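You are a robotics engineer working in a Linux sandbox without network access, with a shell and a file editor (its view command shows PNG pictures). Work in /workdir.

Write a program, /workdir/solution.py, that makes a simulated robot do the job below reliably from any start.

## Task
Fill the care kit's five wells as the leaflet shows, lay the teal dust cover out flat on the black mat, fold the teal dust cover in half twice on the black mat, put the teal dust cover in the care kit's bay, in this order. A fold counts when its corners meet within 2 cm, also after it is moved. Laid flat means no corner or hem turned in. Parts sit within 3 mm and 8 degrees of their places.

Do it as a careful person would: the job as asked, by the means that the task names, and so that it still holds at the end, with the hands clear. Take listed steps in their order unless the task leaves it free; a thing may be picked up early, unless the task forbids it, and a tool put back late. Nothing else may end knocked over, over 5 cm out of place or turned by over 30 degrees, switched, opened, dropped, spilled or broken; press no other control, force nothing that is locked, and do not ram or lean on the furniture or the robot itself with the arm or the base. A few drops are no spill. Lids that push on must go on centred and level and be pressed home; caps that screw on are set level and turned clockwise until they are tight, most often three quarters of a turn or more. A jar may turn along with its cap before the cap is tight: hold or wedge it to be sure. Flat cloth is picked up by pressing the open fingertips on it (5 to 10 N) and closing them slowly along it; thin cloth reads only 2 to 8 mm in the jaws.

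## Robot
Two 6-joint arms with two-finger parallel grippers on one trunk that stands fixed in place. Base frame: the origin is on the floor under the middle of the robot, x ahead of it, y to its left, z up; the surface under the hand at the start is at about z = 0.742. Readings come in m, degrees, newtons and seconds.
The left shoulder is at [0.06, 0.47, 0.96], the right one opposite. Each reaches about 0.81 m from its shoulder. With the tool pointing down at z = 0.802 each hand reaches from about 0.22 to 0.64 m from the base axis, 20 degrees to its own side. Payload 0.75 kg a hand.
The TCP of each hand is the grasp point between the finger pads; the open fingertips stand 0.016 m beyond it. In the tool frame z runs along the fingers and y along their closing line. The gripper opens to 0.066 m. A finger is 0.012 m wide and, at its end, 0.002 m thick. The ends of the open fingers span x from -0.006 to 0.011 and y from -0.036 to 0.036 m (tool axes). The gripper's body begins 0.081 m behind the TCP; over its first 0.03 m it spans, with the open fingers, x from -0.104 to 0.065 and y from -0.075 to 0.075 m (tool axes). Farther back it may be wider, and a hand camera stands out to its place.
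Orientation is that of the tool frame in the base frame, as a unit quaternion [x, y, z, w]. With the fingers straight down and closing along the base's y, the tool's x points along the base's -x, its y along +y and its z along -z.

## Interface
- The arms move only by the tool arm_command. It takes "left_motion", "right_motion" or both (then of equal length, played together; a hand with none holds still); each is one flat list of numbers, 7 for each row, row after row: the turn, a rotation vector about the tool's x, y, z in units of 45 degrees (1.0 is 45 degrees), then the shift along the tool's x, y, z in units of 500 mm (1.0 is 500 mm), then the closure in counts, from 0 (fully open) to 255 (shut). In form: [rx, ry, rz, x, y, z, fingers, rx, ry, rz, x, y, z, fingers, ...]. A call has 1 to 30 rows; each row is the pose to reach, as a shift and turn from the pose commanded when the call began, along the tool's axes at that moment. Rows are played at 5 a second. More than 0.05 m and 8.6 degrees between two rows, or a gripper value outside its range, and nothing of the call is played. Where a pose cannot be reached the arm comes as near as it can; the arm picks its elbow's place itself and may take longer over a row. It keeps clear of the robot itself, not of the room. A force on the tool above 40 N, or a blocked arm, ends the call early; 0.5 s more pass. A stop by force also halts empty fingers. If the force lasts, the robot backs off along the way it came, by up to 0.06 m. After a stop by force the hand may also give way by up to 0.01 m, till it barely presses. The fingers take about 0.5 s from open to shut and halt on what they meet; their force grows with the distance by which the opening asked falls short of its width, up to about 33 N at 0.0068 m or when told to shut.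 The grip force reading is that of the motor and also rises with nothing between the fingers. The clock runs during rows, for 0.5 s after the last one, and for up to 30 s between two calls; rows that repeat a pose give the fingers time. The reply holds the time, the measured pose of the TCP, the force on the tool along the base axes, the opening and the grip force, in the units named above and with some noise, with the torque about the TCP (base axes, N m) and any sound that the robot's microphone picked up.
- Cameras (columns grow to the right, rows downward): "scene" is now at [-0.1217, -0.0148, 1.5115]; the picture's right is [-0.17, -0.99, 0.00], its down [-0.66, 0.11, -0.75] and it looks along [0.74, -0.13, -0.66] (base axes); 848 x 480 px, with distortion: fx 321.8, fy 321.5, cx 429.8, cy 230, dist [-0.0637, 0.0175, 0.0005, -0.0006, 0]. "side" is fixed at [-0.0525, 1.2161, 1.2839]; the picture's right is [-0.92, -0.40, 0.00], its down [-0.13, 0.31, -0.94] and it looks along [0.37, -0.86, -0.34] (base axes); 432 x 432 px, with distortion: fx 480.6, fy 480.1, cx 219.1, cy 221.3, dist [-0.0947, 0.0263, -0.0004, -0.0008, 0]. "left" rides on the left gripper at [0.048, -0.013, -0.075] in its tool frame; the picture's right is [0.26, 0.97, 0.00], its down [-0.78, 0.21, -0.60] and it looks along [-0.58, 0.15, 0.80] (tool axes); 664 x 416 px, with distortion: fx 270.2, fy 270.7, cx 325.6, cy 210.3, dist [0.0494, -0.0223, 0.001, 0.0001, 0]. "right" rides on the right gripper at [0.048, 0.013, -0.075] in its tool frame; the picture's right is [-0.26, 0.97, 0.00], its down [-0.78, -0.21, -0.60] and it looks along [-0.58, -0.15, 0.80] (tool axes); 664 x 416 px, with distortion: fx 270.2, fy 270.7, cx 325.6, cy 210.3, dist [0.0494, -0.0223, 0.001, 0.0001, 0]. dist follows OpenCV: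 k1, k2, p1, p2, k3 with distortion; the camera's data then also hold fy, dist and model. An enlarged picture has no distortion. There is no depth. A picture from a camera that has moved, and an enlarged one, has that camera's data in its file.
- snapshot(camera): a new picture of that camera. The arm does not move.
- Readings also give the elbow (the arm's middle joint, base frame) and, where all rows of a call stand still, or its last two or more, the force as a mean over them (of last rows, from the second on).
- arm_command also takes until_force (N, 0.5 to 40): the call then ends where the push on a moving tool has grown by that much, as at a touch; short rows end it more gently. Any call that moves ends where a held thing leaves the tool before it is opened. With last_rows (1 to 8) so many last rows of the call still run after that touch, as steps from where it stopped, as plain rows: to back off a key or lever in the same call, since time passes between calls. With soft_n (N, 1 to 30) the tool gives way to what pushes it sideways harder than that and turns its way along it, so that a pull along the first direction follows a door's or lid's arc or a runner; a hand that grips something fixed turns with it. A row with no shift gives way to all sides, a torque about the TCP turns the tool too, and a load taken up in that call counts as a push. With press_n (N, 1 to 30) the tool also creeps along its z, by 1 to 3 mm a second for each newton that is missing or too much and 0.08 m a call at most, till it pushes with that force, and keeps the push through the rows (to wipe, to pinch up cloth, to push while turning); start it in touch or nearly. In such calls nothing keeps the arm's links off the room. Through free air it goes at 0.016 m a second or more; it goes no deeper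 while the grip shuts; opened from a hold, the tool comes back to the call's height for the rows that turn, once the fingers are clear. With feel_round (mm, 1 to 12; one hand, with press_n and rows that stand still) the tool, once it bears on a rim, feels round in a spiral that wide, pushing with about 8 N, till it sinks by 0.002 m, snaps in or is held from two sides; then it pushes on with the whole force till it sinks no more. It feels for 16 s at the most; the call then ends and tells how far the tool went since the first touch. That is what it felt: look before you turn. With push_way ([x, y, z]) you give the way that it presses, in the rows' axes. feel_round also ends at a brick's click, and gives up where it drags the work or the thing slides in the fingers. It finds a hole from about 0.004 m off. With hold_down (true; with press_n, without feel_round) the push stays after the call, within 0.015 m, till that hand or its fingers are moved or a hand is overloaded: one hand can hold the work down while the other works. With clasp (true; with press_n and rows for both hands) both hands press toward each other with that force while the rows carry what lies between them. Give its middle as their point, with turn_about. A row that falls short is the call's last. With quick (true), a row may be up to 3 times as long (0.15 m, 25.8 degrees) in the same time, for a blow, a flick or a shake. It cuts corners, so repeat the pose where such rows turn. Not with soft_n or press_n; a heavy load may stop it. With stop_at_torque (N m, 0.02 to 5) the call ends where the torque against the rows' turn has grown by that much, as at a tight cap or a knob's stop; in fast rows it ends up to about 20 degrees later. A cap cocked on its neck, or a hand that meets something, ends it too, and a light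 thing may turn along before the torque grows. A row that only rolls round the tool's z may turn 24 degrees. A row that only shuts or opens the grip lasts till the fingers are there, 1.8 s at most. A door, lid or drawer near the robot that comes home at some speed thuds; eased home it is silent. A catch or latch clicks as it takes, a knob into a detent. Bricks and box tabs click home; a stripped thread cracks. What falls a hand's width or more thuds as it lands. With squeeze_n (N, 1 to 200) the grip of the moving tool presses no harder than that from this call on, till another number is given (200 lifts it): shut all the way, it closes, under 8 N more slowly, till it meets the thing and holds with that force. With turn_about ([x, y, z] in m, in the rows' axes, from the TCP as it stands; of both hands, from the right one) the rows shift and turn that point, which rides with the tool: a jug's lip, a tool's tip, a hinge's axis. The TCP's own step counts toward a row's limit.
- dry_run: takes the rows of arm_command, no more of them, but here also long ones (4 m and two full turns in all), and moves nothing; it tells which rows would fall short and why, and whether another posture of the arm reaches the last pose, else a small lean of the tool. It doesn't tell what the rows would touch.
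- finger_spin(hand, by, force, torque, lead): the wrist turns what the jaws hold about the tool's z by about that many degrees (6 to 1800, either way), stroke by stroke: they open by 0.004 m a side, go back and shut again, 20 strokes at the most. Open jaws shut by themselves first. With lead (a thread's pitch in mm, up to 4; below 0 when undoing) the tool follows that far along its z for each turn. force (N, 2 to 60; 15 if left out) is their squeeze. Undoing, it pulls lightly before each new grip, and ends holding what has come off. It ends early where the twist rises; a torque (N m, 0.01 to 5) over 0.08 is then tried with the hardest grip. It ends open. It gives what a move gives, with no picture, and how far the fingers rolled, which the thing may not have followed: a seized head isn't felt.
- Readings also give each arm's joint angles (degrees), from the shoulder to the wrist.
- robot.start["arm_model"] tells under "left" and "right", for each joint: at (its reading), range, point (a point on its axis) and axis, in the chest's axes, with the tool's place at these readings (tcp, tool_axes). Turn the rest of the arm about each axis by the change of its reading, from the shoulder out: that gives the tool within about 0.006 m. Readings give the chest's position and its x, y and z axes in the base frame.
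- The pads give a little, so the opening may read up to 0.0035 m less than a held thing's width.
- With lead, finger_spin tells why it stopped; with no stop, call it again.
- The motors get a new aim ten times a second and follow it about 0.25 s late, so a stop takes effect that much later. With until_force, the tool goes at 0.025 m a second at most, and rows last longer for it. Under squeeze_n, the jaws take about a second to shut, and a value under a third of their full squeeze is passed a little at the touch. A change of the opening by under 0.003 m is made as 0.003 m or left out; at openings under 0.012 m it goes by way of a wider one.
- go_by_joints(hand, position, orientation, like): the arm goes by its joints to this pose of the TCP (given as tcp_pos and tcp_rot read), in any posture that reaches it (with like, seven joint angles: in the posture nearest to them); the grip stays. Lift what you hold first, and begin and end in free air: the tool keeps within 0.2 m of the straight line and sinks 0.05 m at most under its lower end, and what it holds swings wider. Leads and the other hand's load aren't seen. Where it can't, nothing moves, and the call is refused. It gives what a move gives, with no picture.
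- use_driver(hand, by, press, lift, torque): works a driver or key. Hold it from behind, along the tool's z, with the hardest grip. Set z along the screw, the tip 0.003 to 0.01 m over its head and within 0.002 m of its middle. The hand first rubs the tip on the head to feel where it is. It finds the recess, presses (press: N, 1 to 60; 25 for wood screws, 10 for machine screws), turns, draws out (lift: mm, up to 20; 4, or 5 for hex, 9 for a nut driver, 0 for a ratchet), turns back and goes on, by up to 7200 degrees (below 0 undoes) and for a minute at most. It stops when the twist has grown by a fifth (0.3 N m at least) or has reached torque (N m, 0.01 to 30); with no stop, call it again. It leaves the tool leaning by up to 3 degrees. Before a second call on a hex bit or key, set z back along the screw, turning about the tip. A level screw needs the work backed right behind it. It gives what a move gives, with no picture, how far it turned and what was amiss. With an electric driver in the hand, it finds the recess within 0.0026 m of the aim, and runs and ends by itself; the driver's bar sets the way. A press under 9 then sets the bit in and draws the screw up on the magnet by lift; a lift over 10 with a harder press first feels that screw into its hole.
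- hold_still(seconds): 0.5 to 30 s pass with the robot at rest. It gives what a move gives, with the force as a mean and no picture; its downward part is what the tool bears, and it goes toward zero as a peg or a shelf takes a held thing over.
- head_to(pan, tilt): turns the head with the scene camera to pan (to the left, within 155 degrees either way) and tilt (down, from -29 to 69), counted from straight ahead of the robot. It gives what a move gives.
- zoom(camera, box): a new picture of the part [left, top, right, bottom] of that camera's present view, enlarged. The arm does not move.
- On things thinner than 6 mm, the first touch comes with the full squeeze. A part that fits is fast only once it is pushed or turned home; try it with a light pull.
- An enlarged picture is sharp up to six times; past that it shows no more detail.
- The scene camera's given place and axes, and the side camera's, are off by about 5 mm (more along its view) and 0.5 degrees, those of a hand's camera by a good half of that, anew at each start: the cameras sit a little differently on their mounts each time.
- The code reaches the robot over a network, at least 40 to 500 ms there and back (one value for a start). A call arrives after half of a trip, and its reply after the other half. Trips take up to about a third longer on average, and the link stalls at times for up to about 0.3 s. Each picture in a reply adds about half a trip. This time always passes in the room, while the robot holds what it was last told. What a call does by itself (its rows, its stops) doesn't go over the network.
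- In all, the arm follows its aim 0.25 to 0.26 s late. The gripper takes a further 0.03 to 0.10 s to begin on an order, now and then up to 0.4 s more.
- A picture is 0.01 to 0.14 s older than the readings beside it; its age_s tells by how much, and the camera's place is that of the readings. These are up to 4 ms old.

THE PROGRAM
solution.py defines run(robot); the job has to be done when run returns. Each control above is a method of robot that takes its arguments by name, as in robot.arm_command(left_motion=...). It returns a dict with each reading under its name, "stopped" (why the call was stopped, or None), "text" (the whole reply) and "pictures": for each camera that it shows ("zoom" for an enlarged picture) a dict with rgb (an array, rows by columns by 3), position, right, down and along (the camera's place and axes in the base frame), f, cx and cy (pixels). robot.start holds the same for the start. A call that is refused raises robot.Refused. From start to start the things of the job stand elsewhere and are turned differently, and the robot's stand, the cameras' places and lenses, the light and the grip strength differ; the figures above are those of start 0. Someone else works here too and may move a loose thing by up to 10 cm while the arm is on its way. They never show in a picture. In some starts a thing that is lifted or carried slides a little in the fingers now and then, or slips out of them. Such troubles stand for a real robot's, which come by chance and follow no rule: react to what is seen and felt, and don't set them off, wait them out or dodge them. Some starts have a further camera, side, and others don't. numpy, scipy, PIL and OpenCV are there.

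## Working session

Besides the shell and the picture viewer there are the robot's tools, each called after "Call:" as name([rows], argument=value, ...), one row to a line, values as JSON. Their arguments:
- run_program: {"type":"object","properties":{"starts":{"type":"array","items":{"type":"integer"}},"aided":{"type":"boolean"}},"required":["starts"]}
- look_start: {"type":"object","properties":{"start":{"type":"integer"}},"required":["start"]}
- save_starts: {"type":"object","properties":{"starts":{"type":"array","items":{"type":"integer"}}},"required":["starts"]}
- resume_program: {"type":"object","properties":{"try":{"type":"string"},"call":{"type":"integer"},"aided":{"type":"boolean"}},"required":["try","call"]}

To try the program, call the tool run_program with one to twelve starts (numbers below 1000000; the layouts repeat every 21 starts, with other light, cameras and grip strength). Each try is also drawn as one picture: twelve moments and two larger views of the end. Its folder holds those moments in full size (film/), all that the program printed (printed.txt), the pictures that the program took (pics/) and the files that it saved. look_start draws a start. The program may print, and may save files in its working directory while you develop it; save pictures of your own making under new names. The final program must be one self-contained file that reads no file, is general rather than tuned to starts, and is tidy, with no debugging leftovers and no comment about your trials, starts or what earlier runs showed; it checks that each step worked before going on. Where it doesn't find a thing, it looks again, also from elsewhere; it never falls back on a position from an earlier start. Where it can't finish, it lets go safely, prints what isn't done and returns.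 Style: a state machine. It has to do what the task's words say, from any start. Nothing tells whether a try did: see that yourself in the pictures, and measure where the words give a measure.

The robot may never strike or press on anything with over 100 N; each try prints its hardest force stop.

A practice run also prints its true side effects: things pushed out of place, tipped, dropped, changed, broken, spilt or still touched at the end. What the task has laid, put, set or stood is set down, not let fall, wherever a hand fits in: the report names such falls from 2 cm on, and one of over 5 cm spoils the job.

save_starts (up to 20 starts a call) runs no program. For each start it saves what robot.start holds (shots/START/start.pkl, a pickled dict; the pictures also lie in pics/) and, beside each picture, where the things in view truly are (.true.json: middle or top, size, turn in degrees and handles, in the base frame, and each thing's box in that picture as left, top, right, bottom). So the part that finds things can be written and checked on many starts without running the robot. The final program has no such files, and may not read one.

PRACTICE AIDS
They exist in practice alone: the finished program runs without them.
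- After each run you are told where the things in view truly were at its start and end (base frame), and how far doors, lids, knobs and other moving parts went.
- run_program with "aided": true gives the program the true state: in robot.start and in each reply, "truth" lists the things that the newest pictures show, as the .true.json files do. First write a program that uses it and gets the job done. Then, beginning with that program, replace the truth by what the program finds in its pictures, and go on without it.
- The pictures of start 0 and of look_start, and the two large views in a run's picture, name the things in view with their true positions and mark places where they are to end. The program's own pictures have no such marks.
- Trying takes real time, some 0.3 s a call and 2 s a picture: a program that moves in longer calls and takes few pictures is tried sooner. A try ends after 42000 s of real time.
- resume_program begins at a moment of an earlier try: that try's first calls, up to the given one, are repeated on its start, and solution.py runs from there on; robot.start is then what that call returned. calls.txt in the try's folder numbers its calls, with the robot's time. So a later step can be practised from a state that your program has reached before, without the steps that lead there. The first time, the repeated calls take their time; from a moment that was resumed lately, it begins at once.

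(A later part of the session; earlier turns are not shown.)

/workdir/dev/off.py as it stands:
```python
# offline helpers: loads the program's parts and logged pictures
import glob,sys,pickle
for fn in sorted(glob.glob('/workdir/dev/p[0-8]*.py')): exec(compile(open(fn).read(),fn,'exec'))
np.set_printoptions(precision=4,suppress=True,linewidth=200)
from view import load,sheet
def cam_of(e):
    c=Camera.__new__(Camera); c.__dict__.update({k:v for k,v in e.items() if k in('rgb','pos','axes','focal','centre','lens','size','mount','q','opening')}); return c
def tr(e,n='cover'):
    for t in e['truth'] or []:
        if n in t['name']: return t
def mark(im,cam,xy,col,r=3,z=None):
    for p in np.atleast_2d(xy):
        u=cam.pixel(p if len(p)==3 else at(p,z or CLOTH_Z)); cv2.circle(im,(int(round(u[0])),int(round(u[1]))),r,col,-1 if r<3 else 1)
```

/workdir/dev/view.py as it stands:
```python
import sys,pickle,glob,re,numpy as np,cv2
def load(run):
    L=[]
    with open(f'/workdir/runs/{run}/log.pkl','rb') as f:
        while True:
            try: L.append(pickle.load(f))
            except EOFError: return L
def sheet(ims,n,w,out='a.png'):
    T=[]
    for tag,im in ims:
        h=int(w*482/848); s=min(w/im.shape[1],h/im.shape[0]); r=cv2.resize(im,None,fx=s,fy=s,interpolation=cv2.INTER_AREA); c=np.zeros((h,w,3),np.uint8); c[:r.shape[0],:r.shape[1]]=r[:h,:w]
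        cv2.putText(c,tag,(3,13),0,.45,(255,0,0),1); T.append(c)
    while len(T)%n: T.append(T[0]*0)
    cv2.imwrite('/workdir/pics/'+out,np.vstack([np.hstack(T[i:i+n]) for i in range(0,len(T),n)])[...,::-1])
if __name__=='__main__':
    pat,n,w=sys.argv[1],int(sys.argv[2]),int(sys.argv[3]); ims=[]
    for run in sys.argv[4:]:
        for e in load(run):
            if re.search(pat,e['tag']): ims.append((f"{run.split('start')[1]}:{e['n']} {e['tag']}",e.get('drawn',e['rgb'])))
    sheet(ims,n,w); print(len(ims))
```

```bash
cd /workdir/dev; cat p7_pinch.py; cat p6_cloth.py
```

```text
# ---------------------------------------------------------------- handling the cloth

STIFFNESS = np.array([340.0, 340.0, 340.0, 100.0, 100.0, 100.0])  # N m a radian, for each joint
PRESS = 7.0
LAYER = 0.002


class Slip(Trouble):
    """What a hand held has left it."""


class Pinch:
    """Where and how a hand pinches cloth.

    layers counts the cloth under the finger on the tool's -y and +y side; still is the side (-1 or 1) whose
    finger stays put while the other sweeps, or 0 if both move.
    """

    def __init__(self, point, azimuth, tilt, opening, layers, still=0, cost=0.0):
        self.point, self.azimuth, self.tilt, self.opening = np.array(point[:2], float), azimuth, tilt, opening
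        self.layers, self.still, self.cost = layers, still, cost
        self.base = MAT_Z

    def pose(self, rise=0.0, opening=None):
        """The tool's pose once the jaws have closed to this opening."""
        opening = max(self.opening if opening is None else opening, 2 * LAYER * max(*self.layers, 1))
        low, high = (max(LAYER * count - 0.001, 0.0006) for count in self.layers)
        bank = float(np.clip((high - low) / opening, -0.12, 0.12))
        centre = self.point + self.still * way(self.azimuth + 90) * (self.opening - opening) / 2
        level = (low + high) / 2 + self.still * (high - low - bank * opening) / 2
        level += 0.005 * abs(math.sin(math.radians(self.tilt)))
        return tip_pose(at(centre, self.base + level + rise), attitude(self.azimuth, self.tilt, math.degrees(bank)))

    def shut(self):
        """Where the fingers meet."""
        return self.point + self.still * way(self.azimuth + 90) * self.opening / 2


def azimuth_of(axes):
    return heading(axes[:, 1]) - 90


def upright(arm, tip, azimuth):
    """The pose with the fingers' ends at tip, as upright as the reach and as near the azimuth as the wrist allows."""
    bearing = arm.bearing(tip)
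    return leaned(arm, np.asarray(tip, float), attitude(bearing + np.clip(wrap(azimuth - bearing), -120, 120)))


def pinch_options(arm, point, jaw_way, opening, layers, still, blocks, cost=0.0):
    """The ways, best first, in which the arm can pinch with jaws that close along jaw_way."""
    options = []
    for flip in (1, -1):
        azimuth = jaw_way - 90 * flip
        swing = wrap(azimuth - arm.bearing(point))
        for tilt in (-40, -34, -28, -20, -10, 0, 10, 20, 28, 34, 40) if abs(swing) < 145 else ():
            plan = Pinch(point, azimuth, tilt, opening, layers[::flip], still * flip)
            stretch = [arm.stretch(*plan.pose(0.0, width)) for width in (opening, 0.0)]
            plan.cost = cost + (tilt / 25) ** 2 + (swing / 80) ** 2 + max(0, max(stretch) - 0.57) * 80
            if min(stretch) > 0.24 and max(stretch) < 0.588:
                options.append(plan)
    for plan in sorted(options, key=lambda plan: plan.cost):
        if hand_gap(plan.pose(), opening, blocks) > 0.005:
            q = arm.posture(*plan.pose())
            if q is not None and abs(q[5]) < 2.6 and q[4] > 0.3 and forearm_gap(arm, q, blocks) > 0.01:
                yield plan


def plan_pinch(arm, outline, spot, jaw_way, blocks, weight, facing):
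    """The best way for this arm to pinch the cloth at the spot, with jaws closing about along jaw_way; or None.

    If facing is a point, the hand's azimuth has to be toward it.
    """
    plans = []
    for off in sorted(range(-60, 61, 10), key=abs):
        cost = weight * (off / 20) ** 2
        if all(cost < plan.cost for plan in plans):
            point, opening = outline.bite(spot, jaw_way + off, 0.056)
            layers = (outline.inside(point + np.outer([-1, 1], way(jaw_way + off)) * opening / 2) > 0).astype(int)
            options = pinch_options(arm, point, jaw_way + off, opening, layers, layers[1] - layers[0], blocks, cost)
            plans += itertools.islice((plan for plan in options
                                       if facing is None or way(plan.azimuth) @ unit(facing[:2] - spot) > -0.1), 1)
    return min(plans, key=lambda plan: plan.cost, default=None)


def plan_tip_pinch(arm, outline, tip, blocks, facing=None):
    """A pinch astride a pointed tip, or across the edge of a blunt one."""
    pointed = tip.angle < 118
    spot = tip.point + tip.inward * (0.022 if tip.angle < 85 else 0.016)
    return plan_pinch(arm, outline, spot, heading(tip.inward) + 90 * pointed, blocks, 1.0 if pointed else 0.3, facing)


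def holds(arm):
    return arm.grip > 250 and arm.opening > 0.0003


def pressed(rig, postures, openings, forces):
    """Rows that follow the postures while the jaws change and the fingertips press down with these forces."""
    tracks = {}
    for name, track in postures.items():
        tracks[name] = rig.aims(name, track, openings.get(name))
        for row, q, force in zip(tracks[name], track[1:], np.linspace(*forces, len(track))[1:]):
            pos, _, points, ways = rig[name].chain(q)
            row[:6] -= force * Arm.jacobian(pos, points, ways)[2] / STIFFNESS
    return tracks


def touch_down(rig, poses, force):
    """Lowers the fingertips to these poses and presses; returns the postures at which they touch."""
    descent = rig.trace({name: [pose] for name, pose in poses.items()}, 0.035, 36)
    tracks = pressed(rig, descent, {}, (0.0, 0.0))
    for name, track in tracks.items():
        pos, _, points, ways = rig[name].chain(descent[name][-1])
        track.append(track[-1] - np.r_[force * Arm.jacobian(pos, points, ways)[2] / STIFFNESS, 0])
    rig.send(tracks)
    return {name: track[-1] for name, track in descent.items()}


def dab(rig, spots, blocks=None, layers=1):
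    """Presses cloth flat at these spots with shut fingers; without blocks, the hands go straight there."""
    def poses(rise):
        return {name: upright(rig[name], at(spot, MAT_Z + rise), rig[name].bearing(spot)) for name, spot in spots.items()}

    above = {name: [pose] for name, pose in poses(0.04).items()}
    if blocks is None:
        rig.move(above, opening=0.0)
    else:
        travel(rig, poses(0.04), blocks, 0.0)
    touch_down(rig, poses(0.001 + layers * LAYER), 5.0)
    rig.move(above, 0.08)


def pinch(rig, plans, blocks):
    """Presses the open fingertips down, closes them slowly and lifts a little; returns the hands that hold cloth."""
    travel(rig, {name: plan.pose(0.035) for name, plan in plans.items()}, blocks,
           {name: plan.opening for name, plan in plans.items()})
    return pinch_here(rig, plans)


def pinch_here(rig, plans):
    hook("hover", rig, plans)
    postures = {name: [q] for name, q in touch_down(rig, {name: plan.pose() for name, plan in plans.items()}, PRESS).items()}
    hook("down", rig, plans)
    for share in np.linspace(1, 0, 17)[1:]:
        for name, plan in plans.items():
            q = rig[name].solve(*plan.pose(0.0, share * plan.opening), postures[name][-1])
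            postures[name].append(postures[name][-1] if q is None else q)
    tracks = pressed(rig, postures, dict.fromkeys(plans, 0.0), (PRESS, 0.7 * PRESS))
    while tracks and not rig.send(tracks):
        done = max(int(min(np.interp(-rig[name].opening, [-plan.opening, 0], [0, 16]) for name, plan in plans.items())),
                   20 - len(next(iter(tracks.values()))))
        tracks = {name: track[done - 16:] for name, track in tracks.items()} if done < 16 else None
    hook("shut", rig, plans)
    rig.jaws(plans, 0.0)
    for _ in range(3):
        if rig.move({name: [plan.pose(0.035, 0.0)] for name, plan in plans.items()}, speed=0.05, opening=0.0):
            break
    hook("lift", rig, plans)
    return [name for name in plans if holds(rig[name])]


def carry_along(rig, postures, holders=None):
    """Moves hands, of which these or all hold something, and goes on after a stop as long as they still hold it."""
    for _ in range(4):
        arrived = rig.follow(postures)
        if not all(holds(rig[name]) for name in holders or postures):
            raise Slip("the load slipped out of the fingers")
        if arrived:
            return
        done = int(np.argmin(sum(length(np.array(track) - rig[name].q) for name, track in postures.items())))
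        postures = {name: [rig[name].q] + track[min(done + 1, len(track) - 1):] for name, track in postures.items()}
    raise Trouble(f"the hand keeps being stopped: {rig.stopped}")


def carry(rig, paths, speed=0.13):
    carry_along(rig, rig.trace(paths, speed, 36))


def held_path(rig, pinches, steps):
    """Poses that carry what these pinches hold, taut and as one piece, through steps of (place, rise, turn)."""
    poses = {name: plan.pose(0.0, 0.0) for name, plan in pinches.items()}
    tips = {name: pos + axes @ TIP for name, (pos, axes) in poses.items()}
    middle, paths = np.mean(list(tips.values()), 0), {}
    for name, (_, axes) in poses.items():
        offset = tips[name] - middle + 0.0013 * unit(tips[name] - middle)
        turns = [rot(UP * math.radians(turn)) for *_, turn in steps]
        paths[name] = [leaned(rig[name], at(place, middle[2] + rise) + turn @ offset, turn @ axes, 0.585)
                       for (place, rise, _), turn in zip(steps, turns)]
    return paths


def let_go(rig, aways, opening=0.03):
    """Opens the jaws, each toward the given direction while its other finger stays put, and lifts them clear."""
    starts = {}
    for name, away in aways.items():
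        axes = rig[name].pose[1]
        shift = axes[:, 1] * float(np.clip(3 * (at(away, 0.0) @ axes[:, 1]), -1, 1)) * opening / 2
        starts[name] = rig[name].tip + at(shift, max(shift[2], 0.0) + 0.001), axes
    rig.move({name: [leaned(rig[name], tip, axes, 0.588)] for name, (tip, axes) in starts.items()}, 0.02, opening=opening)
    rig.move({name: [leaned(rig[name], tip + at(aways[name] * out, up), axes, 0.588) for out, up in ((0.004, 0.025), (0.01, 0.06))]
              for name, (tip, axes) in starts.items()}, speed=0.08, opening=opening)


def flat_axes(side, direction, dip, roll=0.0):
    """Tool axes for a flat grip from the left or the right: one finger above the other, pointing down by dip."""
    return attitude(side * direction, 90 - dip) @ rot([0, 0, -side * math.radians(90 + roll)])


def flat_pose(tip, axes, opening):
    """The pose that puts the end of the lower finger at tip."""
    return tip_pose(tip + axes[:, 1] * np.sign(axes[2, 1]) * opening / 2, axes)


def draw_out(rig, names, opening=0.018):
    """Opens leaning jaws above their lower fingers, and draws them back from the cloth."""
    paths = {}
    for name in names:
        tip, axes = rig[name].tip, rig[name].pose[1]
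        tip = tip + axes[:, 1] * np.clip(3 * axes[2, 1], -1, 1) * opening / 2
        paths[name] = [leaned(rig[name], tip - back * axes[:, 2], axes, 0.588) for back in (0.0, 0.07)]
    rig.move({name: path[:1] for name, path in paths.items()}, 0.02, opening=opening)
    rig.move({name: path[1:] for name, path in paths.items()}, 0.06)


def pointing_in(arm, tip, dip, roll):
    """The pose at tip in which the fingers point across to the other side, as far as the reach allows."""
    for direction in range(-90, -44, 2):
        axes = flat_axes(SIDE[arm.name], direction, dip, roll)
        if arm.stretch(*tip_pose(tip, axes)) < 0.58:
            break
    return leaned(arm, np.asarray(tip), axes, 0.582)

# ---------------------------------------------------------------- seeing the cloth

CLOTH = np.array([0.30, 0.44])  # along x and y, once it is laid out
STRIP, PACKET = CLOTH / [2, 1], CLOTH / 2
HEM_SPAN, DIAGONAL_SPAN = 0.422, 0.485  # between two pinches, when the cloth is taut
CLOTH_Z = MAT_Z + 0.0012

Tip = collections.namedtuple("Tip", "point inward angle clutter")


def teal(camera):
    """Mask of the cloth's colour."""
    red, green, blue = cv2.split(cv2.GaussianBlur(camera.rgb.astype(np.float32), (0, 0), 0.8))
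    cyan = np.minimum(green, blue)
    return (cyan - red > 0.24 * cyan + 4) & (abs(green - blue) < 0.55 * (np.maximum(green, blue) - red))


def dark_lines(camera, mask):
    """The thin shadows that hems and folds throw on the cloth below them, from 0 to 1."""
    value = cv2.GaussianBlur(np.log(camera.rgb[..., 1:].astype(np.float32).mean(2) + 3), (0, 0), 1.0)
    xx, yy, xy = (cv2.Sobel(value, -1, dx, dy, ksize=3) / 4 for dx, dy in ((2, 0), (0, 2), (1, 1)))
    ridge = (xx + yy) / 2 + np.hypot((xx - yy) / 2, xy)
    within = cv2.erode(mask.astype(np.uint8), np.ones((5, 5), np.uint8)) > 0
    grain = max(float(np.median(ridge[within])), 0.002) if within.any() else 1.0
    return cv2.dilate(np.clip(ridge / (3 * grain) - 1, 0, 1) * within, np.ones((3, 3), np.uint8))


class Outline:
    """The cloth's silhouette and the lines within it, laid onto the mat's plane."""

    def __init__(self, camera, contour, z):
        self.cut_off = bool(((contour < 2) | (contour > camera.size - 3)).any())
        points = camera.ground(ndimage.gaussian_filter1d(contour, 1.0, axis=0, mode="wrap"), z)[:, :2]
        if cv2.contourArea(points.astype(np.float32), True) < 0:
            points = points[::-1]
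        closed = np.vstack([points, points[:1]])
        run = np.r_[0, np.cumsum(length(np.diff(closed, axis=0)))]
        marks = np.arange(0, run[-1], 0.001)
        self.points = np.c_[np.interp(marks, run, closed[:, 0]), np.interp(marks, run, closed[:, 1])]
        self.area = cv2.contourArea(points.astype(np.float32))
        self.grid = Grid(points.min(0) - 0.06, points.max(0) + 0.06, 0.001)
        self.mask = self.grid.fill(points)
        self.centre = self.grid.xy[self.mask].mean(0)
        self.depth = self.grid.cell * (ndimage.distance_transform_edt(self.mask) - ndimage.distance_transform_edt(~self.mask))
        seen = cv2.fillPoly(np.zeros(camera.rgb.shape[:2], np.uint8), [contour.astype(np.int32)], 1)
        self.lines = self.grid.view(camera, z, dark_lines(camera, seen))
        self.tips = self.find_tips()

    def inside(self, xy):
        """How far inside the silhouette these points lie; below zero outside."""
        return self.grid.read(self.depth, xy, -0.06, 1)

    def find_tips(self):
        """The places where the silhouette comes to a point."""
        def opening_angle(reach):
            ahead, behind = (np.roll(self.points, k, 0) - self.points for k in (-reach, reach))
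            angle = np.arctan2((normal_of(ahead) * behind).sum(1), (ahead * behind).sum(1)) % (2 * np.pi)
            return np.degrees(angle), unit(unit(ahead) + unit(behind))

        wide, inward = opening_angle(25)
        angle = 0.6 * wide + 0.4 * opening_angle(8)[0]
        tips = []
        for i in np.flatnonzero((angle == ndimage.minimum_filter1d(angle, 51, mode="wrap")) & (angle < 150)):
            near = self.mask & (length(self.grid.xy - self.points[i]) < 0.035)
            tips.append(Tip(self.points[i], inward[i], angle[i], float(self.lines[near].mean()) if near.any() else 1.0))
        return tips

    def hem_between(self, start, end):
        """The likeliest hem from one point to another: the share of it that shows, and its length."""
        along, offsets = np.linspace(start, end, int(length(end - start) / 0.004)), np.arange(-0.06, 0.0601, 0.002)
        step = length(along[1] - along[0])
        places = along[:, None] + offsets[:, None] * normal_of(unit(end - start))
        shows = np.maximum(self.grid.read(self.lines, places, 0.0, 1), abs(self.inside(places)) < 0.003)
        moves = np.arange(-2, 3)
        detour = 2 * (np.hypot(1, moves * 0.002 / step) - 1)
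        cost, origins = abs(offsets) * 1000, []
        for row in shows[1:]:
            options = np.array([np.roll(np.r_[cost, [1e3] * 2], move)[:-2] for move in moves]) + detour[:, None]
            origins.append(moves[options.argmin(0)])
            cost = options.min(0) + 1 - row
        path = [int(np.argmin(cost + abs(offsets) * 1000))]
        for origin in reversed(origins):
            path.append(path[-1] - origin[path[-1]])
        path = np.array(path[::-1])
        rise = np.diff(ndimage.gaussian_filter1d(offsets[path], 2, mode="nearest"))
        return float(shows[np.arange(len(path)), path].mean()), float(np.hypot(step, rise).sum())

    def long_hems(self):
        """Pairs of tips that look like the ends of a long hem, as (doubt, left tip, right tip), best first."""
        found = []
        for one, two in itertools.combinations([tip for tip in self.tips if tip.angle < 135], 2):
            if CLOTH[1] - 0.09 < length(one.point - two.point) < CLOTH[1] + 0.025:
                share, span = self.hem_between(one.point, two.point)
                ends = sum(2 * tip.clutter + max(0.0, tip.angle - 100) / 100 for tip in (one, two))
                far_side = (one.point[0] + two.point[0]) / 2 > self.centre[0] + 0.02
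                doubt = 4 * (1 - share) + 20 * max(0.0, abs(span - CLOTH[1] + 0.005) - 0.01) + ends + 0.3 * far_side
                found.append((doubt, *sorted((one, two), key=lambda tip: -tip.point[1])))
        return sorted(found, key=lambda hem: hem[0])

    def box(self):
        """Corners of the tightest rectangle: near left, far left, far right, near right."""
        corners = cv2.boxPoints(cv2.minAreaRect(self.points.astype(np.float32))).astype(float)
        return corners[[np.argmax(corners @ way(direction)) for direction in (135, 45, -45, -135)]]

    def rectangle(self):
        """Middle of the tightest rectangle, the direction of its long sides, and its width and length."""
        middle, sides, turn = cv2.minAreaRect(self.points.astype(np.float32))
        return np.array(middle), way(turn if sides[0] > sides[1] else turn + 90), np.sort(sides)

    def edge(self, point, direction):
        """Where the silhouette ends along the direction, near this point."""
        steps = np.arange(-0.05, 0.05, 0.0005)
        within = steps[self.inside(point + steps[:, None] * direction) > 0]
        if not len(within):
            raise Trouble("the dust cover does not lie as it should")
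        return point + direction * within.max()

    def corners(self):
        """The silhouette's outermost points toward the corners of its box."""
        box = self.box()
        outward = unit(box - np.roll(box, 1, 0)) + unit(box - np.roll(box, -1, 0))
        return self.points[np.argmax(self.points @ outward.T, 0)]

    def hem_corners(self):
        """The corners as the hems near them point to them; a curled tip does not mislead here."""
        box = self.box()
        ways = np.stack([unit(box - np.roll(box, turn, 0)) for turn in (1, -1)], 1)
        return np.array([sum(out * (self.edge(corner - 0.055 * other, out) @ out) for out, other in (pair, pair[::-1]))
                         for corner, pair in zip(self.corners(), ways)])

    def outer_corner(self, near, along, out):
        """Where the outermost of the stacked hems meet, near this point; along and out are their outward ways."""
        end = self.edge(near - 0.04 * out, along) @ along
        flank = self.points[(abs(self.points @ along - end + 0.012) < 0.02) & (abs((self.points - near) @ out) < 0.06)]
        if not len(flank):
            raise Trouble("the dust cover does not lie as it should")
        return along * end + out * (flank @ out).max()

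    def tip_at(self, point):
        near = self.grid.xy[self.mask & (length(self.grid.xy - point) < 0.035)]
        return Tip(point, unit(near.mean(0) - point), 360 * len(near) * self.grid.cell ** 2 / (math.pi * 0.035 ** 2), 0.0)

    def bite(self, spot, jaw_way, widest):
        """Middle and opening of jaws that close through the spot: astride the cloth, or else across its nearer edge."""
        steps, direction = np.arange(-0.06, 0.0601, 0.001), way(jaw_way)
        lines = spot + steps[:, None, None] * direction + np.array([[-0.006], [0.0], [0.006]]) * normal_of(direction)
        free = (self.inside(lines) < 0).all(1)
        low, high = max(steps[free & (steps < 0)], default=-0.06), min(steps[free & (steps > 0)], default=0.06)
        if high - low < 0.052:
            return spot + direction * (low + high) / 2, min(high - low + 0.018, 0.064)
        edge, sign = (low, 1) if -low < high else (high, -1)
        return spot + direction * (edge + sign * (widest / 2 - 0.007)), widest


def find_cloth(camera, z=CLOTH_Z):
    mask = cv2.morphologyEx(teal(camera).astype(np.uint8), cv2.MORPH_OPEN, np.ones((2, 2), np.uint8))
    mask = cv2.morphologyEx(mask, cv2.MORPH_CLOSE, np.ones((3, 3), np.uint8))
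    contours = [c[:, 0].astype(float) for c in cv2.findContours(mask, cv2.RETR_EXTERNAL, cv2.CHAIN_APPROX_NONE)[0]
                if len(c) > 20]
    contours = [c for c in contours if (camera.ray(c)[:, 2] < -0.2).all() and camera.ground(c, z)[:, 0].min() < 0.8]
    if not contours:
        return None
    outline = Outline(camera, max(contours, key=lambda c: cv2.contourArea(c.astype(np.float32))), z)
    return outline if outline.area > 0.003 else None
```

```bash
cd /workdir/dev; cat devkit.py exp39.py exp40.py mk.sh; ls ../runs | tail -15
```

```text
# ================= DEV
import pickle, time, os, json, io, glob
np.set_printoptions(precision=4,suppress=True,linewidth=200)
class Spy:
    def __init__(s,robot): s._r=robot; s.start=robot.start; s.Refused=robot.Refused; s.n=0; s.truth=robot.start.get('truth'); s.t=robot.start.get('t',0); s.last=robot.start
    def __getattr__(s,k):
        f=getattr(s._r,k)
        def g(**kw):
            s.n+=1; r=f(**kw)
            if r.get('truth'): s.truth=r['truth']
            if 't' in r: s.t=r['t']; s.last=r
            if r.get('stopped'): print('   [stopped]',s.n,r['stopped'])
            for line in str(r.get('text','')).split('\n'):
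                if 'out of reach' in line and k!='dry_run': print('   [reply]',s.n,line[:200])
            for key in r:
                if 'short' in key or 'sound' in key or 'hear' in key: print('   [reply]',s.n,key,r[key])
            return r
        return g
    def thing(s,n):
        for t in s.truth or []:
            if n in t['name']: return t
LOG=[]
def keep(job,cam,tag,**kw):
    d=dict(cam.__dict__); d.update(tag=tag,n=job.rig.robot.n,truth=job.rig.robot.truth,poses={h:(*job.rig[h].pose,job.rig[h].opening) for h in HANDS},**kw)
    with open('log.pkl','ab') as f: pickle.dump(d,f)
    return cam
def start_key(robot):
    s=robot.start['pictures']['scene']; return '%.1f_%.1f_%.1f'%(s['f'],s['cx'],s['cy'])
def ckpt(job,**kw):
    rig=job.rig; spy=rig.robot; rig.robot=None; head=rig.head
    if head is not None: rig.head=copy.copy(head); rig.head.rgb=None
    with open('ckpt_%d.pkl'%spy.n,'wb') as f: pickle.dump(dict(key=np.r_[spy.t,spy.last['left_tcp_pos'],spy.last['right_tcp_pos']],n=spy.n,blob=dumps(job),kw=kw),f)
    rig.robot=spy; rig.head=head
class _P(pickle.Pickler):
    def persistent_id(s,o):
        if isinstance(o,type) and globals().get(o.__name__) is o and o.__module__==Job.__module__: return o.__name__
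class _U(pickle.Unpickler):
    def persistent_load(s,n): return globals()[n]
def dumps(o):
    b=io.BytesIO(); _P(b,protocol=2).dump(o); return b.getvalue()
def loads(b): return _U(io.BytesIO(b)).load()
def resumed(robot):
    st=robot.start; key=np.r_[st['t'],st['left_tcp_pos'],st['right_tcp_pos']]; best=None
    for fn in glob.glob('/workdir/runs/*/ckpt_*.pkl'):
        d=pickle.load(open(fn,'rb')); e=abs(d['key']-key)@np.r_[.01,np.ones(6)]
        if best is None or e<best[0]: best=e,fn,d
    print('resumed from',best[:2]); job=loads(best[2]['blob']); spy=Spy(robot); spy.n=best[2]['n']; job.rig.robot=spy; job.rig.note(dict(st,stopped=None)); job.kw=best[2]['kw']
    return spy,job,job.rig
def use_cal(job,fn):
    d=pickle.load(open(fn,'rb')); rig=job.rig
    for h in HANDS: rig[h].fit=d[h]
    job.mat=Mat(*d['mat']); rig.head_turn,rig.head_shift=d['head']; rig.look('scene')
def quick_setup(robot):
    if robot.start['t']>0: return resumed(robot)
    spy=Spy(robot); job=Job(spy); rig=job.rig; fn='/workdir/dev/cache/cal_%s.pkl'%start_key(robot)
    job.survey()
    if os.path.exists(fn): use_cal(job,fn)
    else:
        job.calibrate(); d={h:rig[h].fit for h in HANDS}; d['mat']=(job.mat.centre,job.mat.turn); d['head']=(rig.head_turn,rig.head_shift)
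        pickle.dump(d,open('cal_%s.pkl'%start_key(robot),'wb'))
    return spy,job,rig
def dev_blocks(job):
    c=job.mat.centre; job.kit=Kit([.3285,c[1]-.395],0)
    return [job.kit.block]+[block_of(ITEMS[k],job.kit.seat(k)) for k in range(5)]+(find_leaflet(job.rig.head,job.mat) or [Block(c+[.33,0.03],.85,half=(.1,.25)),Block(c+[.37,0.03],1.01,half=(.08,.25))])
def gaps(job,tag):
    t=job.rig.robot.thing('cover')
    if t is None: return print(tag,'no truth')
    C=np.array(t['own_corners']); D=length(C[:,None]-C[None]); P=length(C[:,None,:2]-C[None,:,:2])
    print('G %-9s n%d t%.0f top %.3f rel %s max %.0f plan %.0f sides %s w %s'%(tag,job.rig.robot.n,job.rig.robot.t,t['top_z'],np.round((C-np.r_[C[:,:2].mean(0),MAT_Z])*1e3).astype(int).tolist(),D.max()*1e3,P.max()*1e3,np.round(length(C-np.roll(C,-1,0))*1e3).astype(int),[round(job.rig[h].opening*1e3,1) for h in HANDS]))
def mine(job):
    """true corners in the program's frame"""
    C=own(job.rig.robot); c=job.mat.centre[1]; c=min((.12,.07,-.08,-.18),key=lambda v:abs(v-c)); return np.c_[job.mat.place(C[:,:2]-[.48,c]),C[:,2]]
def frame(job,tag,origin=None,bay=False):
    if job.rig.robot.thing('cover') is None or job.along is None or tag in('ridge','hanging'): return
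    C=mine(job); F=np.array([job.along,job.out]) if not(bay or tag=='laid') else np.array([[0,1],[-SIDE[job.turner],0]])
    o=C[:,:2].mean(0) if origin is None else origin[:2]; R=np.c_[(C[:,:2]-o)@F.T,C[:,2]-MAT_Z]*1e3
    if tag=='strip':
        i=int(np.argmin(C[:,0])); job.order=[i,i^1,3-(i^1),3-i]
    R=R[getattr(job,'order',[0,1,2,3])]; print('F %-8s'%tag,R.round().astype(int).tolist(),'w',[round(job.rig[h].opening*1e3,1) for h in HANDS])
def own(spy): return np.array(spy.thing('cover')['own_corners'])
def status(rig,h,goal=None,tag=''):
    a=rig[h]; p,R=a.pose
    print('%s n%d t%.1f %s tip'%(tag,rig.robot.n,rig.robot.t,h[0]),a.tip,'' if goal is None else 'err %s %s dq %s'%(((p-goal[0])*1e3).round(1),np.degrees(rotvec(R@goal[1].T)).round(1),np.degrees(a.q-a.solve(*goal,a.q)).round(2)),'F',a.force,'w',a.opening,lean(rig,h))

import builtins
def print(*a,**k):
    with open('out.txt','a') as f: builtins.print(*a,**k,file=f)
def cover(spy):
    t=spy.thing('cover')
    return None if t is None else 'open %.2f top %.3f corners %s'%(t['lies_open'],t['top_z'],t['own_corners'])
_send=Rig.send
def _logged_send(self,tracks,**o):
    ok=_send(self,tracks,**o)
    with open('joints.pkl','ab') as f:
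        pickle.dump(dict(n=self.robot.n,ok=ok,moved=list(tracks),**{h:(self[h].aim.copy(),self[h].q.copy(),self[h].force,np.array(self.robot.last[h+'_torque']),self[h].adrift,self[h].jacobian(*[self[h].chain(self[h].q)[i] for i in (0,2,3)]),self[h].load(*[self[h].chain(self[h].q)[i] for i in (0,2,3)])) for h in HANDS}),f)
    return ok
Rig.send=_logged_send
def variant(tag):
    for k in range(100):
        try: os.mkdir('/workdir/dev/cache/var_%s_%d'%(tag,k)); return k
        except FileExistsError: pass
def lean(rig,h): R=rig[h].pose[1]; return 'bank %.2f tilt %.2f'%(np.degrees(np.arcsin(R[2,1])),np.degrees(np.arcsin(R[2,0])))
def corners_txt(spy):
    t=spy.thing('cover')
    if t is None: return None
    C=np.array(t['own_corners']); return 'open %.2f top %.3f %s sides %s diag %s'%(t['lies_open'],t['top_z'],C.tolist(),length(C-np.roll(C,-1,0)).round(3),length(C[:2]-C[2:]).round(3))
PICS={'hover':False,'down':False,'lift':True}
def item_truth(spy,k):
    t=spy.thing(('tub','bottle','tap tube','gun','vial')[k] if k else 'grease tub'); return t and (t['centre'],t['tilt'])
def in_hand(job):
    t=item_truth(job.rig.robot,job.number); l=job.load
    return t and 'true-believed %s tilt %s believed %.1f'%(((np.array(t[0])-middle_of(l.item,l.place))*1e3).round(0),t[1],np.degrees(np.arccos(min(1,l.place.axis[2]))))
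def hook(kind,*a):
    if kind=='kit': job,cam,sh=a; keep(job,cam,'kit'); print('  kit',job.kit.centre,round(job.kit.turn,2),sh.round(2),'true bay',(job.rig.robot.thing('bay') or {}).get('top'))
    elif kind=='left': keep(a[0],a[1],'left')
    elif kind=='seated' and (length(a[2])>.004 or a[3]<.38): job,k,d,sh=a; print('  seated?',k,(d*1e3).round(1),round(sh,2),item_truth(job.rig.robot,k))
    elif kind=='found':
        job,k,f=a
        if job.places[k].axis[2]<.99 or max(x[0] for x in f)<1.5: print('  found',k,[round(x[0],2) for x in f],job.places[k],item_truth(job.rig.robot,k))
    elif kind=='plan': v=a[0].move; print('  PLAN',a[0].number,v.name,'packs' if v.packs else v.goal,'lean %.0f az %.0f > %.0f'%(np.degrees(np.arccos(min(1,-v.take[2,2]))),azimuth_of(v.take),azimuth_of(v.put)))
    elif kind=='grasp': job,cam,p,q,sh=a; keep(job,cam,'grasp%d%s'%(job.number,job.move.name[0])); print('  hover shift',((q.foot-p.foot)*1e3).round(1),'share %.2f'%sh,q.axis,item_truth(job.rig.robot,job.number))
    elif kind=='at': job,pose=a; print('  at err',((job.load.arm.pose[0]-pose[0])*1e3).round(1),'hold',job.load.foot,job.load.axis)
    elif kind=='over': job,cam=a; keep(job,cam,'over%d%s'%(job.number,job.move.name[0]),load=tuple(job.load.place)); print('  over w %.4f'%job.load.arm.opening,in_hand(job))
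    elif kind=='review': l,m,f,sw=a; print('  review match %.2f slide %.1f swing %d'%(m,(f-l.foot)@l.axis*1e3,sw))
    elif kind in('held','home'):
        job=a[0]; cam=a[1]; keep(job,cam,'%s%d%s'%(kind,job.number,job.move.name[0]),load=tuple(job.load.place)); print('  ',kind,in_hand(job))
    elif kind=='astray': rig,h,q=a; print('  ASTRAY',h,np.degrees(rig[h].q-q).round(1))
    elif kind=='wells': job,k,sh=a; print('  wells',((k.seat(job.number).foot-job.kit.seat(job.number).foot)*1e3).round(1),round(k.turn-job.kit.turn,2),sh.round(2))
    elif kind=='lowered': job,p=a; l=job.load; print('  lowered %.3f err'%p.foot[2],((l.place.foot-p.foot)*1e3).round(1),'tilt',np.degrees(l.place.axis[:2]).round(1),'F',l.arm.force,'w',l.arm.opening)
    elif kind=='felt': print('  FELT',in_hand(a[0]))
    elif kind in('hover','down','shut','lift'):
        rig,P=a
        for h,p in P.items():
            if kind=='hover': print('  PINCH',h,'cost %.2f'%p.cost,p.point,'w %.3f az %.0f tilt %.0f'%(p.opening,p.azimuth,p.tilt),p.layers,p.still)
            else: status(rig,h,None,'  '+kind+' off %s'%((rig[h].pose[0]-p.pose(.035*(kind=='lift'),None if kind=='down' else 0)[0])*1e3).round(1))
            if PICS.get(kind): keep(JOB,rig.look(h),kind+h[0])
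    elif kind=='open':
        rig,P=a; print('  opened',corners_txt(rig.robot))
        for h in P: keep(JOB,rig.look(h),kind+h[0])
    elif kind=='see':
        job,cam,tag=a; keep(job,cam,tag); print('SEE',tag,job.rig.robot.n,corners_txt(job.rig.robot),'area',job.cloth and round(job.cloth.area,4))
        if tag in('strip','rough','packet'): gaps(job,tag); print('   rect',job.cloth.rectangle())
    elif kind=='stage': gaps(a[0],a[1]); frame(a[0],a[1])
    elif kind=='note': print('  ',*a)
    elif kind=='eye':
        job,h,tag=a; keep(job,job.rig.look(h),tag); frame(job,tag,job.rig[h].tip)
    elif kind=='corner':
        job,cam,tag,near,c=a; keep(job,cam,tag); F=np.array([job.along,job.out]); print('  corner',tag,'-guess',((c-near)@F.T*1e3).round()); frame(job,tag,c)
    elif kind=='stack':
        job,tag=a; C=mine(job); c=C.mean(0); frame(job,tag,None,tag=='bay')
        if length(C-c).max()<.06:
            keep(job,job.rig.enlarge(at(c[:2]+[[-.08,-.1],[.06,.1],[-.08,.1],[.06,-.1]],MAT_Z)),'stack'+tag)
            if tag=='bay':
                travel(job.rig,{'right':leaned(job.rig['right'],at(c[:2]+[.035,-.03],MAT_Z+.075),attitude(-45))},job.blocks,FULL_OPENING); keep(job,job.rig.look('right'),'close'); job.park()
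    elif kind=='jib':
        job,O,ex,ey=a; F=np.array([at(ex,0),at(unit(ey),0),UP]); O=at(O,MAT_Z)
        print('  JIB tip',(F@(job.rig['right'].tip-O)*1e3).round().astype(int),'corners',((own(job.rig.robot)-O)@F.T*1e3).round().astype(int).tolist())
    elif kind=='half':
        job=a[0]; m=(job.rig['left'].tip+job.rig['right'].tip)/2; keep(job,job.rig.enlarge(np.array([m+[dx,dy,dz] for dx in(-.17,.15) for dy in(-.27,.27) for dz in(0,-.1)])),'half'); gaps(job,'half')
    elif kind=='ridge':
        gaps(a[0],'ridge')
    elif kind=='hanging' and not PICS.get('hanging'): gaps(a[0],'hanging')
    elif kind=='hanging':
        job=a[0]; m=(job.rig['left'].tip+job.rig['right'].tip)/2; d=job.rig['left'].tip-m; d=d+unit(d)*.04; keep(job,job.rig.enlarge(np.array([m+d+[0,0,.02],m-d+[0,0,.02],m+d+[-.02,0,-.19],m-d+[-.02,0,-.19]])),'hanging'); gaps(job,'hanging')
    elif kind=='hung':
        job=a[0]; y=job.mat.centre[1]; keep(job,job.rig.enlarge(np.array([[.205,y-.28,1.02],[.205,y+.28,1.02],[.205,y,.72]])),'hung'); print('HUNG',corners_txt(job.rig.robot),[job.rig[h].opening for h in HANDS])
    elif kind=='laid':
        job=a[0]; C=mine(job); print('LAID roll',ROLL,[(np.round((C[np.argmin(length(C-job.rig[h].tip))]-job.rig[h].tip)*[1,SIDE[h],1]*1e3).tolist(),round(job.rig[h].opening*1e3,1)) for h in HANDS])
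        if job.span==HEM_SPAN: keep(job,job.rig.look('left'),'laid')
    elif kind=='folded':
        job,goals=a
        for h in goals: status(job.rig,h,None,'  folded goal %s'%goals[h]); keep(job,job.rig.look(h),'folded'+h[0])
        print('  ',corners_txt(job.rig.robot))
    elif kind=='bay':
        job=a[0]; x,y=job.kit.bay; keep(job,job.rig.enlarge(at([[x-.25,y-.16],[x-.25,y+.16],[x+.2,y-.16],[x+.2,y+.16]],MAT_Z)),'bay'); print('BAY',corners_txt(job.rig.robot)); gaps(job,'bay')
ITEM_STATES=('next_item','search','plan_item','grasp','deliver','set_down','insert','recover_item')
def drive(job,state,limit,until=()):
    global JOB; JOB=job; spy=job.rig.robot; import traceback; fails=0
    while state and spy.t<limit and state not in until:
        print('== STATE',state,spy.n,'t %.0f'%spy.t); ckpt(job,state=state)
        try: state=getattr(job,state)()
        except Trouble as e:
            print('SLIP' if isinstance(e,Slip) else 'TROUBLE',e); fails+=1
            state=None if state.startswith('recover') or fails>9 else 'recover_item' if state in ITEM_STATES else 'recover'
        except Exception: print(traceback.format_exc()); break
    print('== END',state,spy.n,spy.t); ckpt(job,state=state)
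def clear_items(job):
    rig=job.rig; arm=rig['left']; c=job.mat.centre[1]; P=[]
    for k in range(5):
        t=item_truth(rig.robot,k)
        if t and t[0][1]<c+.42: P.append((np.array(t[0][:2]),ITEMS[k].radius))
    path=[]
    for p,r in sorted(P,key=lambda e:-e[0][1]):
        w=ITEMS[0].radius; a=p-[0,r+.018]; b=np.array([np.clip(p[0],.33,.66),c+.45])
        path+=[leaned(arm,at(s,z),attitude(-90,0),.58) for s,z in((a,.87),(a,.752),(b,.752),(b-[0,.02],.87))]
    if not path: return
    try:
        travel(rig,{'left':path[0]},job.blocks,.006)
        for i in range(0,len(path),4):
            if not rig.move({'left':path[i:i+4]},.22): rig.move({'left':[lifted(arm,arm.pose,.9)]})
    except Trouble as e: print('clear',e)
    job.park()
def run(robot):
    global JOB
    spy,job,rig=quick_setup(robot); JOB=job; PICS.clear()
    if robot.start['t']==0:
        job.blocks=dev_blocks(job); drive(job,'inspect',spy.t+330,('smooth',))
        if not job.lies_flat(job.cloth): return
        state='smooth'
    else: rig.look('scene'); state=job.kw['state']
    drive(job,state,spy.t+220,('recover','inspect'))
def run(robot):
    global JOB,ROLL
    spy,job,rig=quick_setup(robot); JOB=job; PICS.clear()
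    ROLL=(0,45)[variant('r85')%2]
    job.blocks=dev_blocks(job); clear_items(job); t0=spy.t; n=0
    real=job.lies_flat
    job.lies_flat=None; del job.lies_flat
    flat=Job.lies_flat; Job.lies_flat=lambda s,c: flat(s,c) and s.lays>=3
    drive(job,'inspect',t0+210,('smooth',))
#!/bin/sh
cd /workdir/dev; cat p[0-8]*.py devkit.py "$@" > ../solution.py; python3 -m py_compile ../solution.py && echo built
084_start7
084_start8
084_start9
085_start0
085_start1
085_start10
085_start11
085_start14
085_start15
085_start16
085_start2
085_start3
085_start5
085_start6
085_start8
```

```bash
cd /workdir/dev; cat corners.py; python3 view.py 'inspect' 6 320 085_start0 085_start6 085_start14 085_start16 085_start11; grep -h -B12 -m1 'SLIP' ../runs/085_start1/out.txt | cut -c1-220
```

```text
import sys; sys.path.insert(0,'/workdir/dev')
from off import *
T=[]
for run in sys.argv[1:]:
    for e in load(run):
        t=tr(e)
        if e['tag'].startswith('inspect') and t and t['lies_open']>.9:
            cam=cam_of(e); cl=find_cloth(cam); B=cl.box(); C=np.array(t['own_corners']); row=[]
            for b in B:
                u=cam.pixel(at(b+.018*unit(cl.centre-b),MAT_Z)); M=np.array([[2.2,0,110-2.2*u[0]],[0,2.2,75-2.2*u[1]]]); im=cv2.warpAffine(e['rgb'],M,(220,150),flags=cv2.INTER_CUBIC)
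                k=np.argmin(length(C[:,:2]-b)); v=M@np.r_[cam.pixel(C[k]),1]; cv2.circle(im,(int(v[0]),int(v[1])),2,(255,0,0),-1); cv2.putText(im,'%s:%d z%.0f'%(run.split('start')[1],e['n'],(C[k,2]-.742)*1e3),(2,12),0,.45,(255,255,0),1); row.append(im)
            T.append(np.hstack(row))
if len(T)%2: T.append(T[0]*0)
cv2.imwrite('/workdir/pics/a.png',np.vstack([np.hstack(T[i:i+2]) for i in range(0,len(T),2)])[...,::-1])
23
  down off [-0.2 -0.9  0.2] n15 t39.5 l tip [0.3612 0.0164 0.7428]  F [-6.1  7.7  8.1] w 0.0562 bank -0.03 tilt 0.02
  shut off [0.6 1.2 0.3] n16 t45.2 l tip [0.3621 0.0186 0.7429]  F [-6.4 10.1  1.5] w 0.0019 bank 0.24 tilt 0.06
  lift off [-0.  -0.  -1.2] n18 t47.7 l tip [0.3614 0.0174 0.7764]  F [-1.   0.2 -9.5] w 0.0019 bank 0.21 tilt 0.21
== STATE trail 18 t 48
== STATE take_tail 21 t 59
SEE tail 22 open 0.29 top 0.960 [[0.433, 0.045, 0.747], [0.475, -0.031, 0.744], [0.481, 0.243, 0.744], [0.512, 0.329, 0.931]] sides [0.087 0.274 0.208 0.347] diag [0.204 0.407] area 0.0745
tail Tip(point=array([ 0.4784, -0.027 ]), inward=array([0.715 , 0.6991]), angle=np.float64(105.46734513109183), clutter=0.2222633808851242) reach 0.4071784477248149
  PINCH right cost 0.64 [ 0.4948 -0.0208] w 0.056 az 44 tilt 20 [0 1] 1
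  down off [ 0.3 -0.7  0.2] n24 t67.4 r tip [ 0.495  -0.0215  0.7447]  F [-16.7 -16.7  10.2] w 0.0571 bank 0.36 tilt -19.96
  shut off [-0.7 -2.1  0.4] n25 t71.8 r tip [ 0.4758 -0.0045  0.7449]  F [-12.7 -13.1   2.6] w 0.0012 bank 5.56 tilt -19.42
  lift off [ 0.2 -0.9  0.2] n27 t74.4 r tip [ 0.4768 -0.0032  0.7797]  F [-3.1 -3.1 -7.6] w 0.0012 bank 5.50 tilt -19.62
== STATE lay_out 27 t 74
SLIP the load slipped out of the fingers
```

View /workdir/pics/a.png

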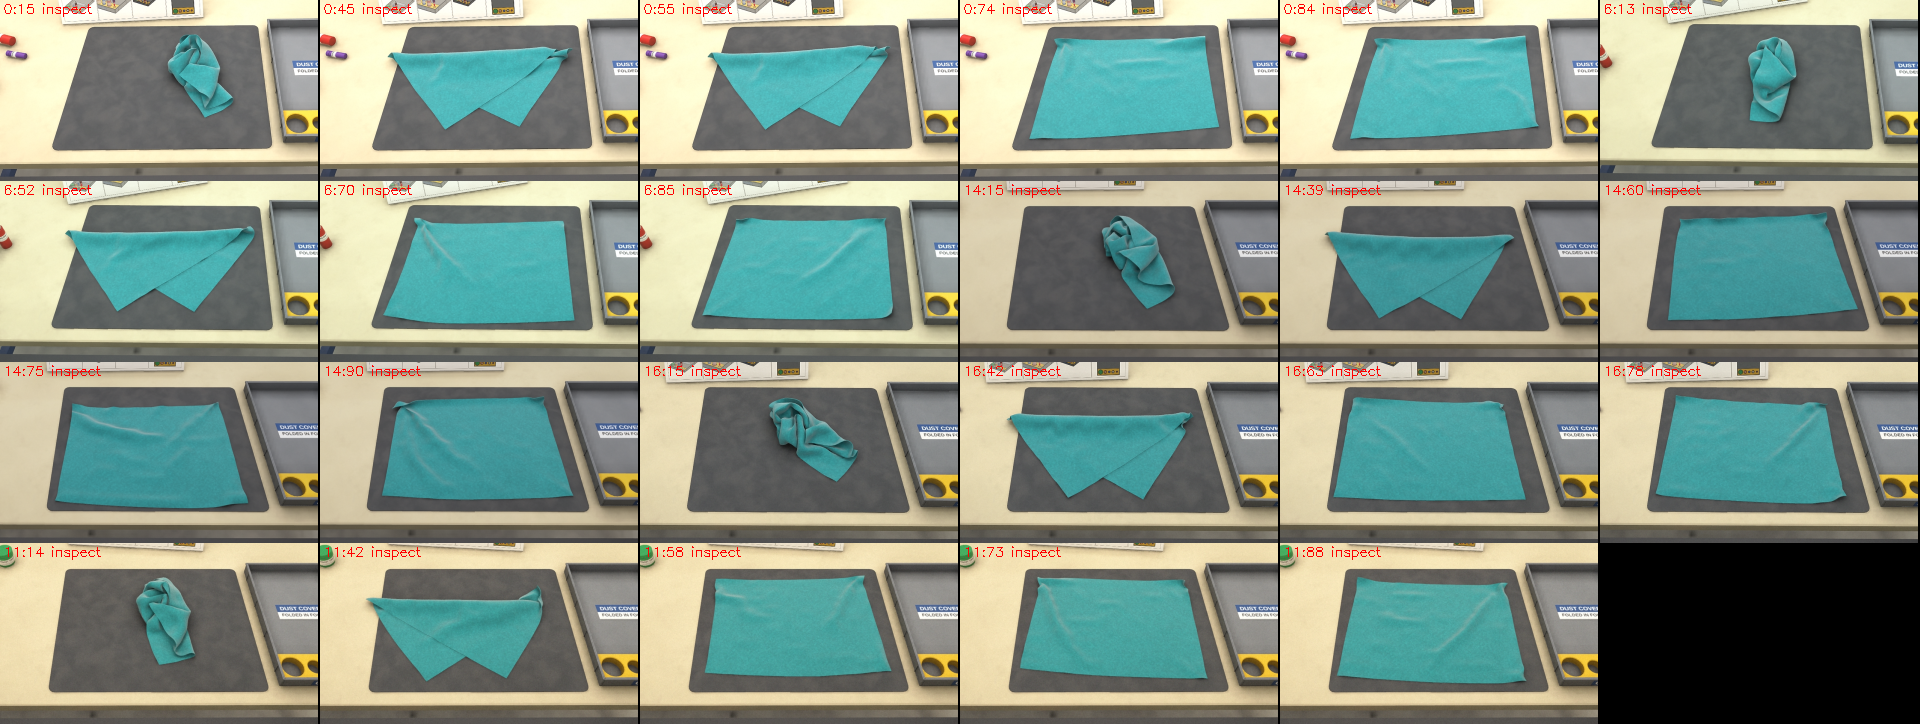

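```bash
cd /workdir/dev; ls ../runs | grep -E '^08[23]' | tr '\n' ' '; for r in ../runs/082_*; do echo $r; grep -h '^F ' $r/out.txt | cut -c1-130; done | head -70; cat p4_plan.py | sed -n 60,138p
```

```text
082_start1 082_start12 082_start13 082_start19 082_start2 082_start20 082_start3 082_start6 083_start0 083_start10 083_start14 083_start15 083_start16 083_start4 083_start5 083_start7 083_start8 083_start9 ../runs/082_start1
../runs/082_start12
../runs/082_start13
../runs/082_start19
../runs/082_start2
../runs/082_start20
../runs/082_start3
../runs/082_start6


def forearm_gap(arm, q, blocks):
    points = arm.true_chain(q)[2]
    line = np.linspace(points[2], points[4], 8)
    return min(line[:, 2].min() - MAT_Z, least_gap(blocks, line)) - 0.045


def between_hands(first, second, opening=0.03):
    """The least distance between two hands."""
    if length(first[0] - second[0]) > 0.55:
        return 0.1
    gaps = []
    for one, two in ((first, second), (second, first)):
        local = (one[0] + np.vstack([BODY_POINTS, finger_points(opening)]) @ one[1].T - two[0]) @ two[1]
        for low, high in HAND_BOXES:
            gaps.append(length(np.maximum(np.maximum(low - local, local - high), 0)).min())
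    return min(min(gaps), length(first[0] - second[0]) - opening - 0.02)


def leaned(arm, tip, axes, stretch=0.575):
    """The pose with the fingers' ends at tip, its axes swung away from the shoulder just enough to reach there."""
    pivot = at(-normal_of(way(arm.bearing(tip))), 0.0)
    poses = [tip_pose(tip, rot(pivot * math.radians(swing)) @ axes) for swing in range(0, 112, 2)]
    stretches = np.array([arm.stretch(*pose) for pose in poses])
    return poses[int(np.argmax(stretches <= max(stretch, stretches.min())))]


def lifted(arm, pose, z):
    """The pose, raised to at least this height of the fingers' ends."""
    tip = pose[0] + pose[1] @ TIP
    return leaned(arm, at(tip, z), pose[1], max(0.585, arm.stretch(*pose))) if tip[2] < z else pose


def route(rig, goals, blocks, floors, load=None):
    """Postures that take hands up, across at the lowest clear one of these heights, and down to their goal poses.

    load holds the points, in the tool's frame, of what a hand carries.
    """
    best = None
    for floor in floors:
        try:
            rise = rig.trace({name: [lifted(rig[name], rig[name].pose, floor)] for name in goals}, 0.2, 38)
            above = {name: rig[name].posture(*lifted(rig[name], goal, floor)) for name, goal in goals.items()}
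            if any(q is None for q in above.values()):
                continue
            descent = rig.trace({name: [goal] for name, goal in goals.items()}, 0.18, 38, above)
        except Trouble:
            continue
        rows = 1 + int(max(np.max(abs(above[name] - rise[name][-1]) / np.radians([4.5, 5, 7, 8, 8, 8])) for name in goals))
        across = {name: np.linspace(rise[name][-1], above[name], rows + 1) for name in goals}
        gap = 1.0
        for k in range(rows + 1):
            poses = {name: rig[name].true_chain(across[name][k] if name in goals else rig[name].q)[:2] for name in HANDS}
            gap = min([gap, between_hands(*poses.values())] + [hand_gap(poses[name], 0.05, blocks) for name in goals])
            for name in goals if load is not None else ():
                points = poses[name][0] + load @ poses[name][1].T
                gap = min(gap, least_gap(blocks, points), points[:, 2].min() - MAT_Z)
        if best is None or gap > best[0]:
            best = gap, {name: rise[name][:-1] + list(across[name]) + descent[name][1:] for name in goals}
        if gap > 0.018:
            break
    if best is None or best[0] < 0.005:
        raise Trouble("there is no clear way for the hand")
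    return best[1]


def travel(rig, goals, blocks, opening=None, floor=0.9):
    """Takes empty hands up, across and down to their goal poses."""
    for name in goals:
        arm = rig[name]
        if arm.adrift:
            rig.move({name: [lifted(arm, arm.pose, floor)]})
            rig.jump(name, arm.q)
    postures = route(rig, goals, blocks, (floor, floor + 0.07, floor + 0.15))
    if not rig.follow(postures, opening):
        raise Trouble(f"the hand was stopped on its way: {rig.stopped}")
    rig.arrive(postures)
```

```bash
cd /workdir/dev; cat view.py off.py; python3 view.py 'eye|under|shut|landed|near' 5 380 $(ls ../runs | grep '^082' | head -5)
```

```text
import sys,pickle,glob,re,numpy as np,cv2
def load(run):
    L=[]
    with open(f'/workdir/runs/{run}/log.pkl','rb') as f:
        while True:
            try: L.append(pickle.load(f))
            except EOFError: return L
def sheet(ims,n,w,out='a.png'):
    T=[]
    for tag,im in ims:
        h=int(w*482/848); s=min(w/im.shape[1],h/im.shape[0]); r=cv2.resize(im,None,fx=s,fy=s,interpolation=cv2.INTER_AREA); c=np.zeros((h,w,3),np.uint8); c[:r.shape[0],:r.shape[1]]=r[:h,:w]
        cv2.putText(c,tag,(3,13),0,.45,(255,0,0),1); T.append(c)
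    while len(T)%n: T.append(T[0]*0)
    cv2.imwrite('/workdir/pics/'+out,np.vstack([np.hstack(T[i:i+n]) for i in range(0,len(T),n)])[...,::-1])
if __name__=='__main__':
    pat,n,w=sys.argv[1],int(sys.argv[2]),int(sys.argv[3]); ims=[]
    for run in sys.argv[4:]:
        for e in load(run):
            if re.search(pat,e['tag']): ims.append((f"{run.split('start')[1]}:{e['n']} {e['tag']}",e.get('drawn',e['rgb'])))
    sheet(ims,n,w); print(len(ims))
# offline helpers: loads the program's parts and logged pictures
import glob,sys,pickle
for fn in sorted(glob.glob('/workdir/dev/p[0-8]*.py')): exec(compile(open(fn).read(),fn,'exec'))
np.set_printoptions(precision=4,suppress=True,linewidth=200)
from view import load,sheet
def cam_of(e):
    c=Camera.__new__(Camera); c.__dict__.update({k:v for k,v in e.items() if k in('rgb','pos','axes','focal','centre','lens','size','mount','q','opening')}); return c
def tr(e,n='cover'):
    for t in e['truth'] or []:
        if n in t['name']: return t
def mark(im,cam,xy,col,r=3,z=None):
    for p in np.atleast_2d(xy):
        u=cam.pixel(p if len(p)==3 else at(p,z or CLOTH_Z)); cv2.circle(im,(int(round(u[0])),int(round(u[1]))),r,col,-1 if r<3 else 1)
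13
```

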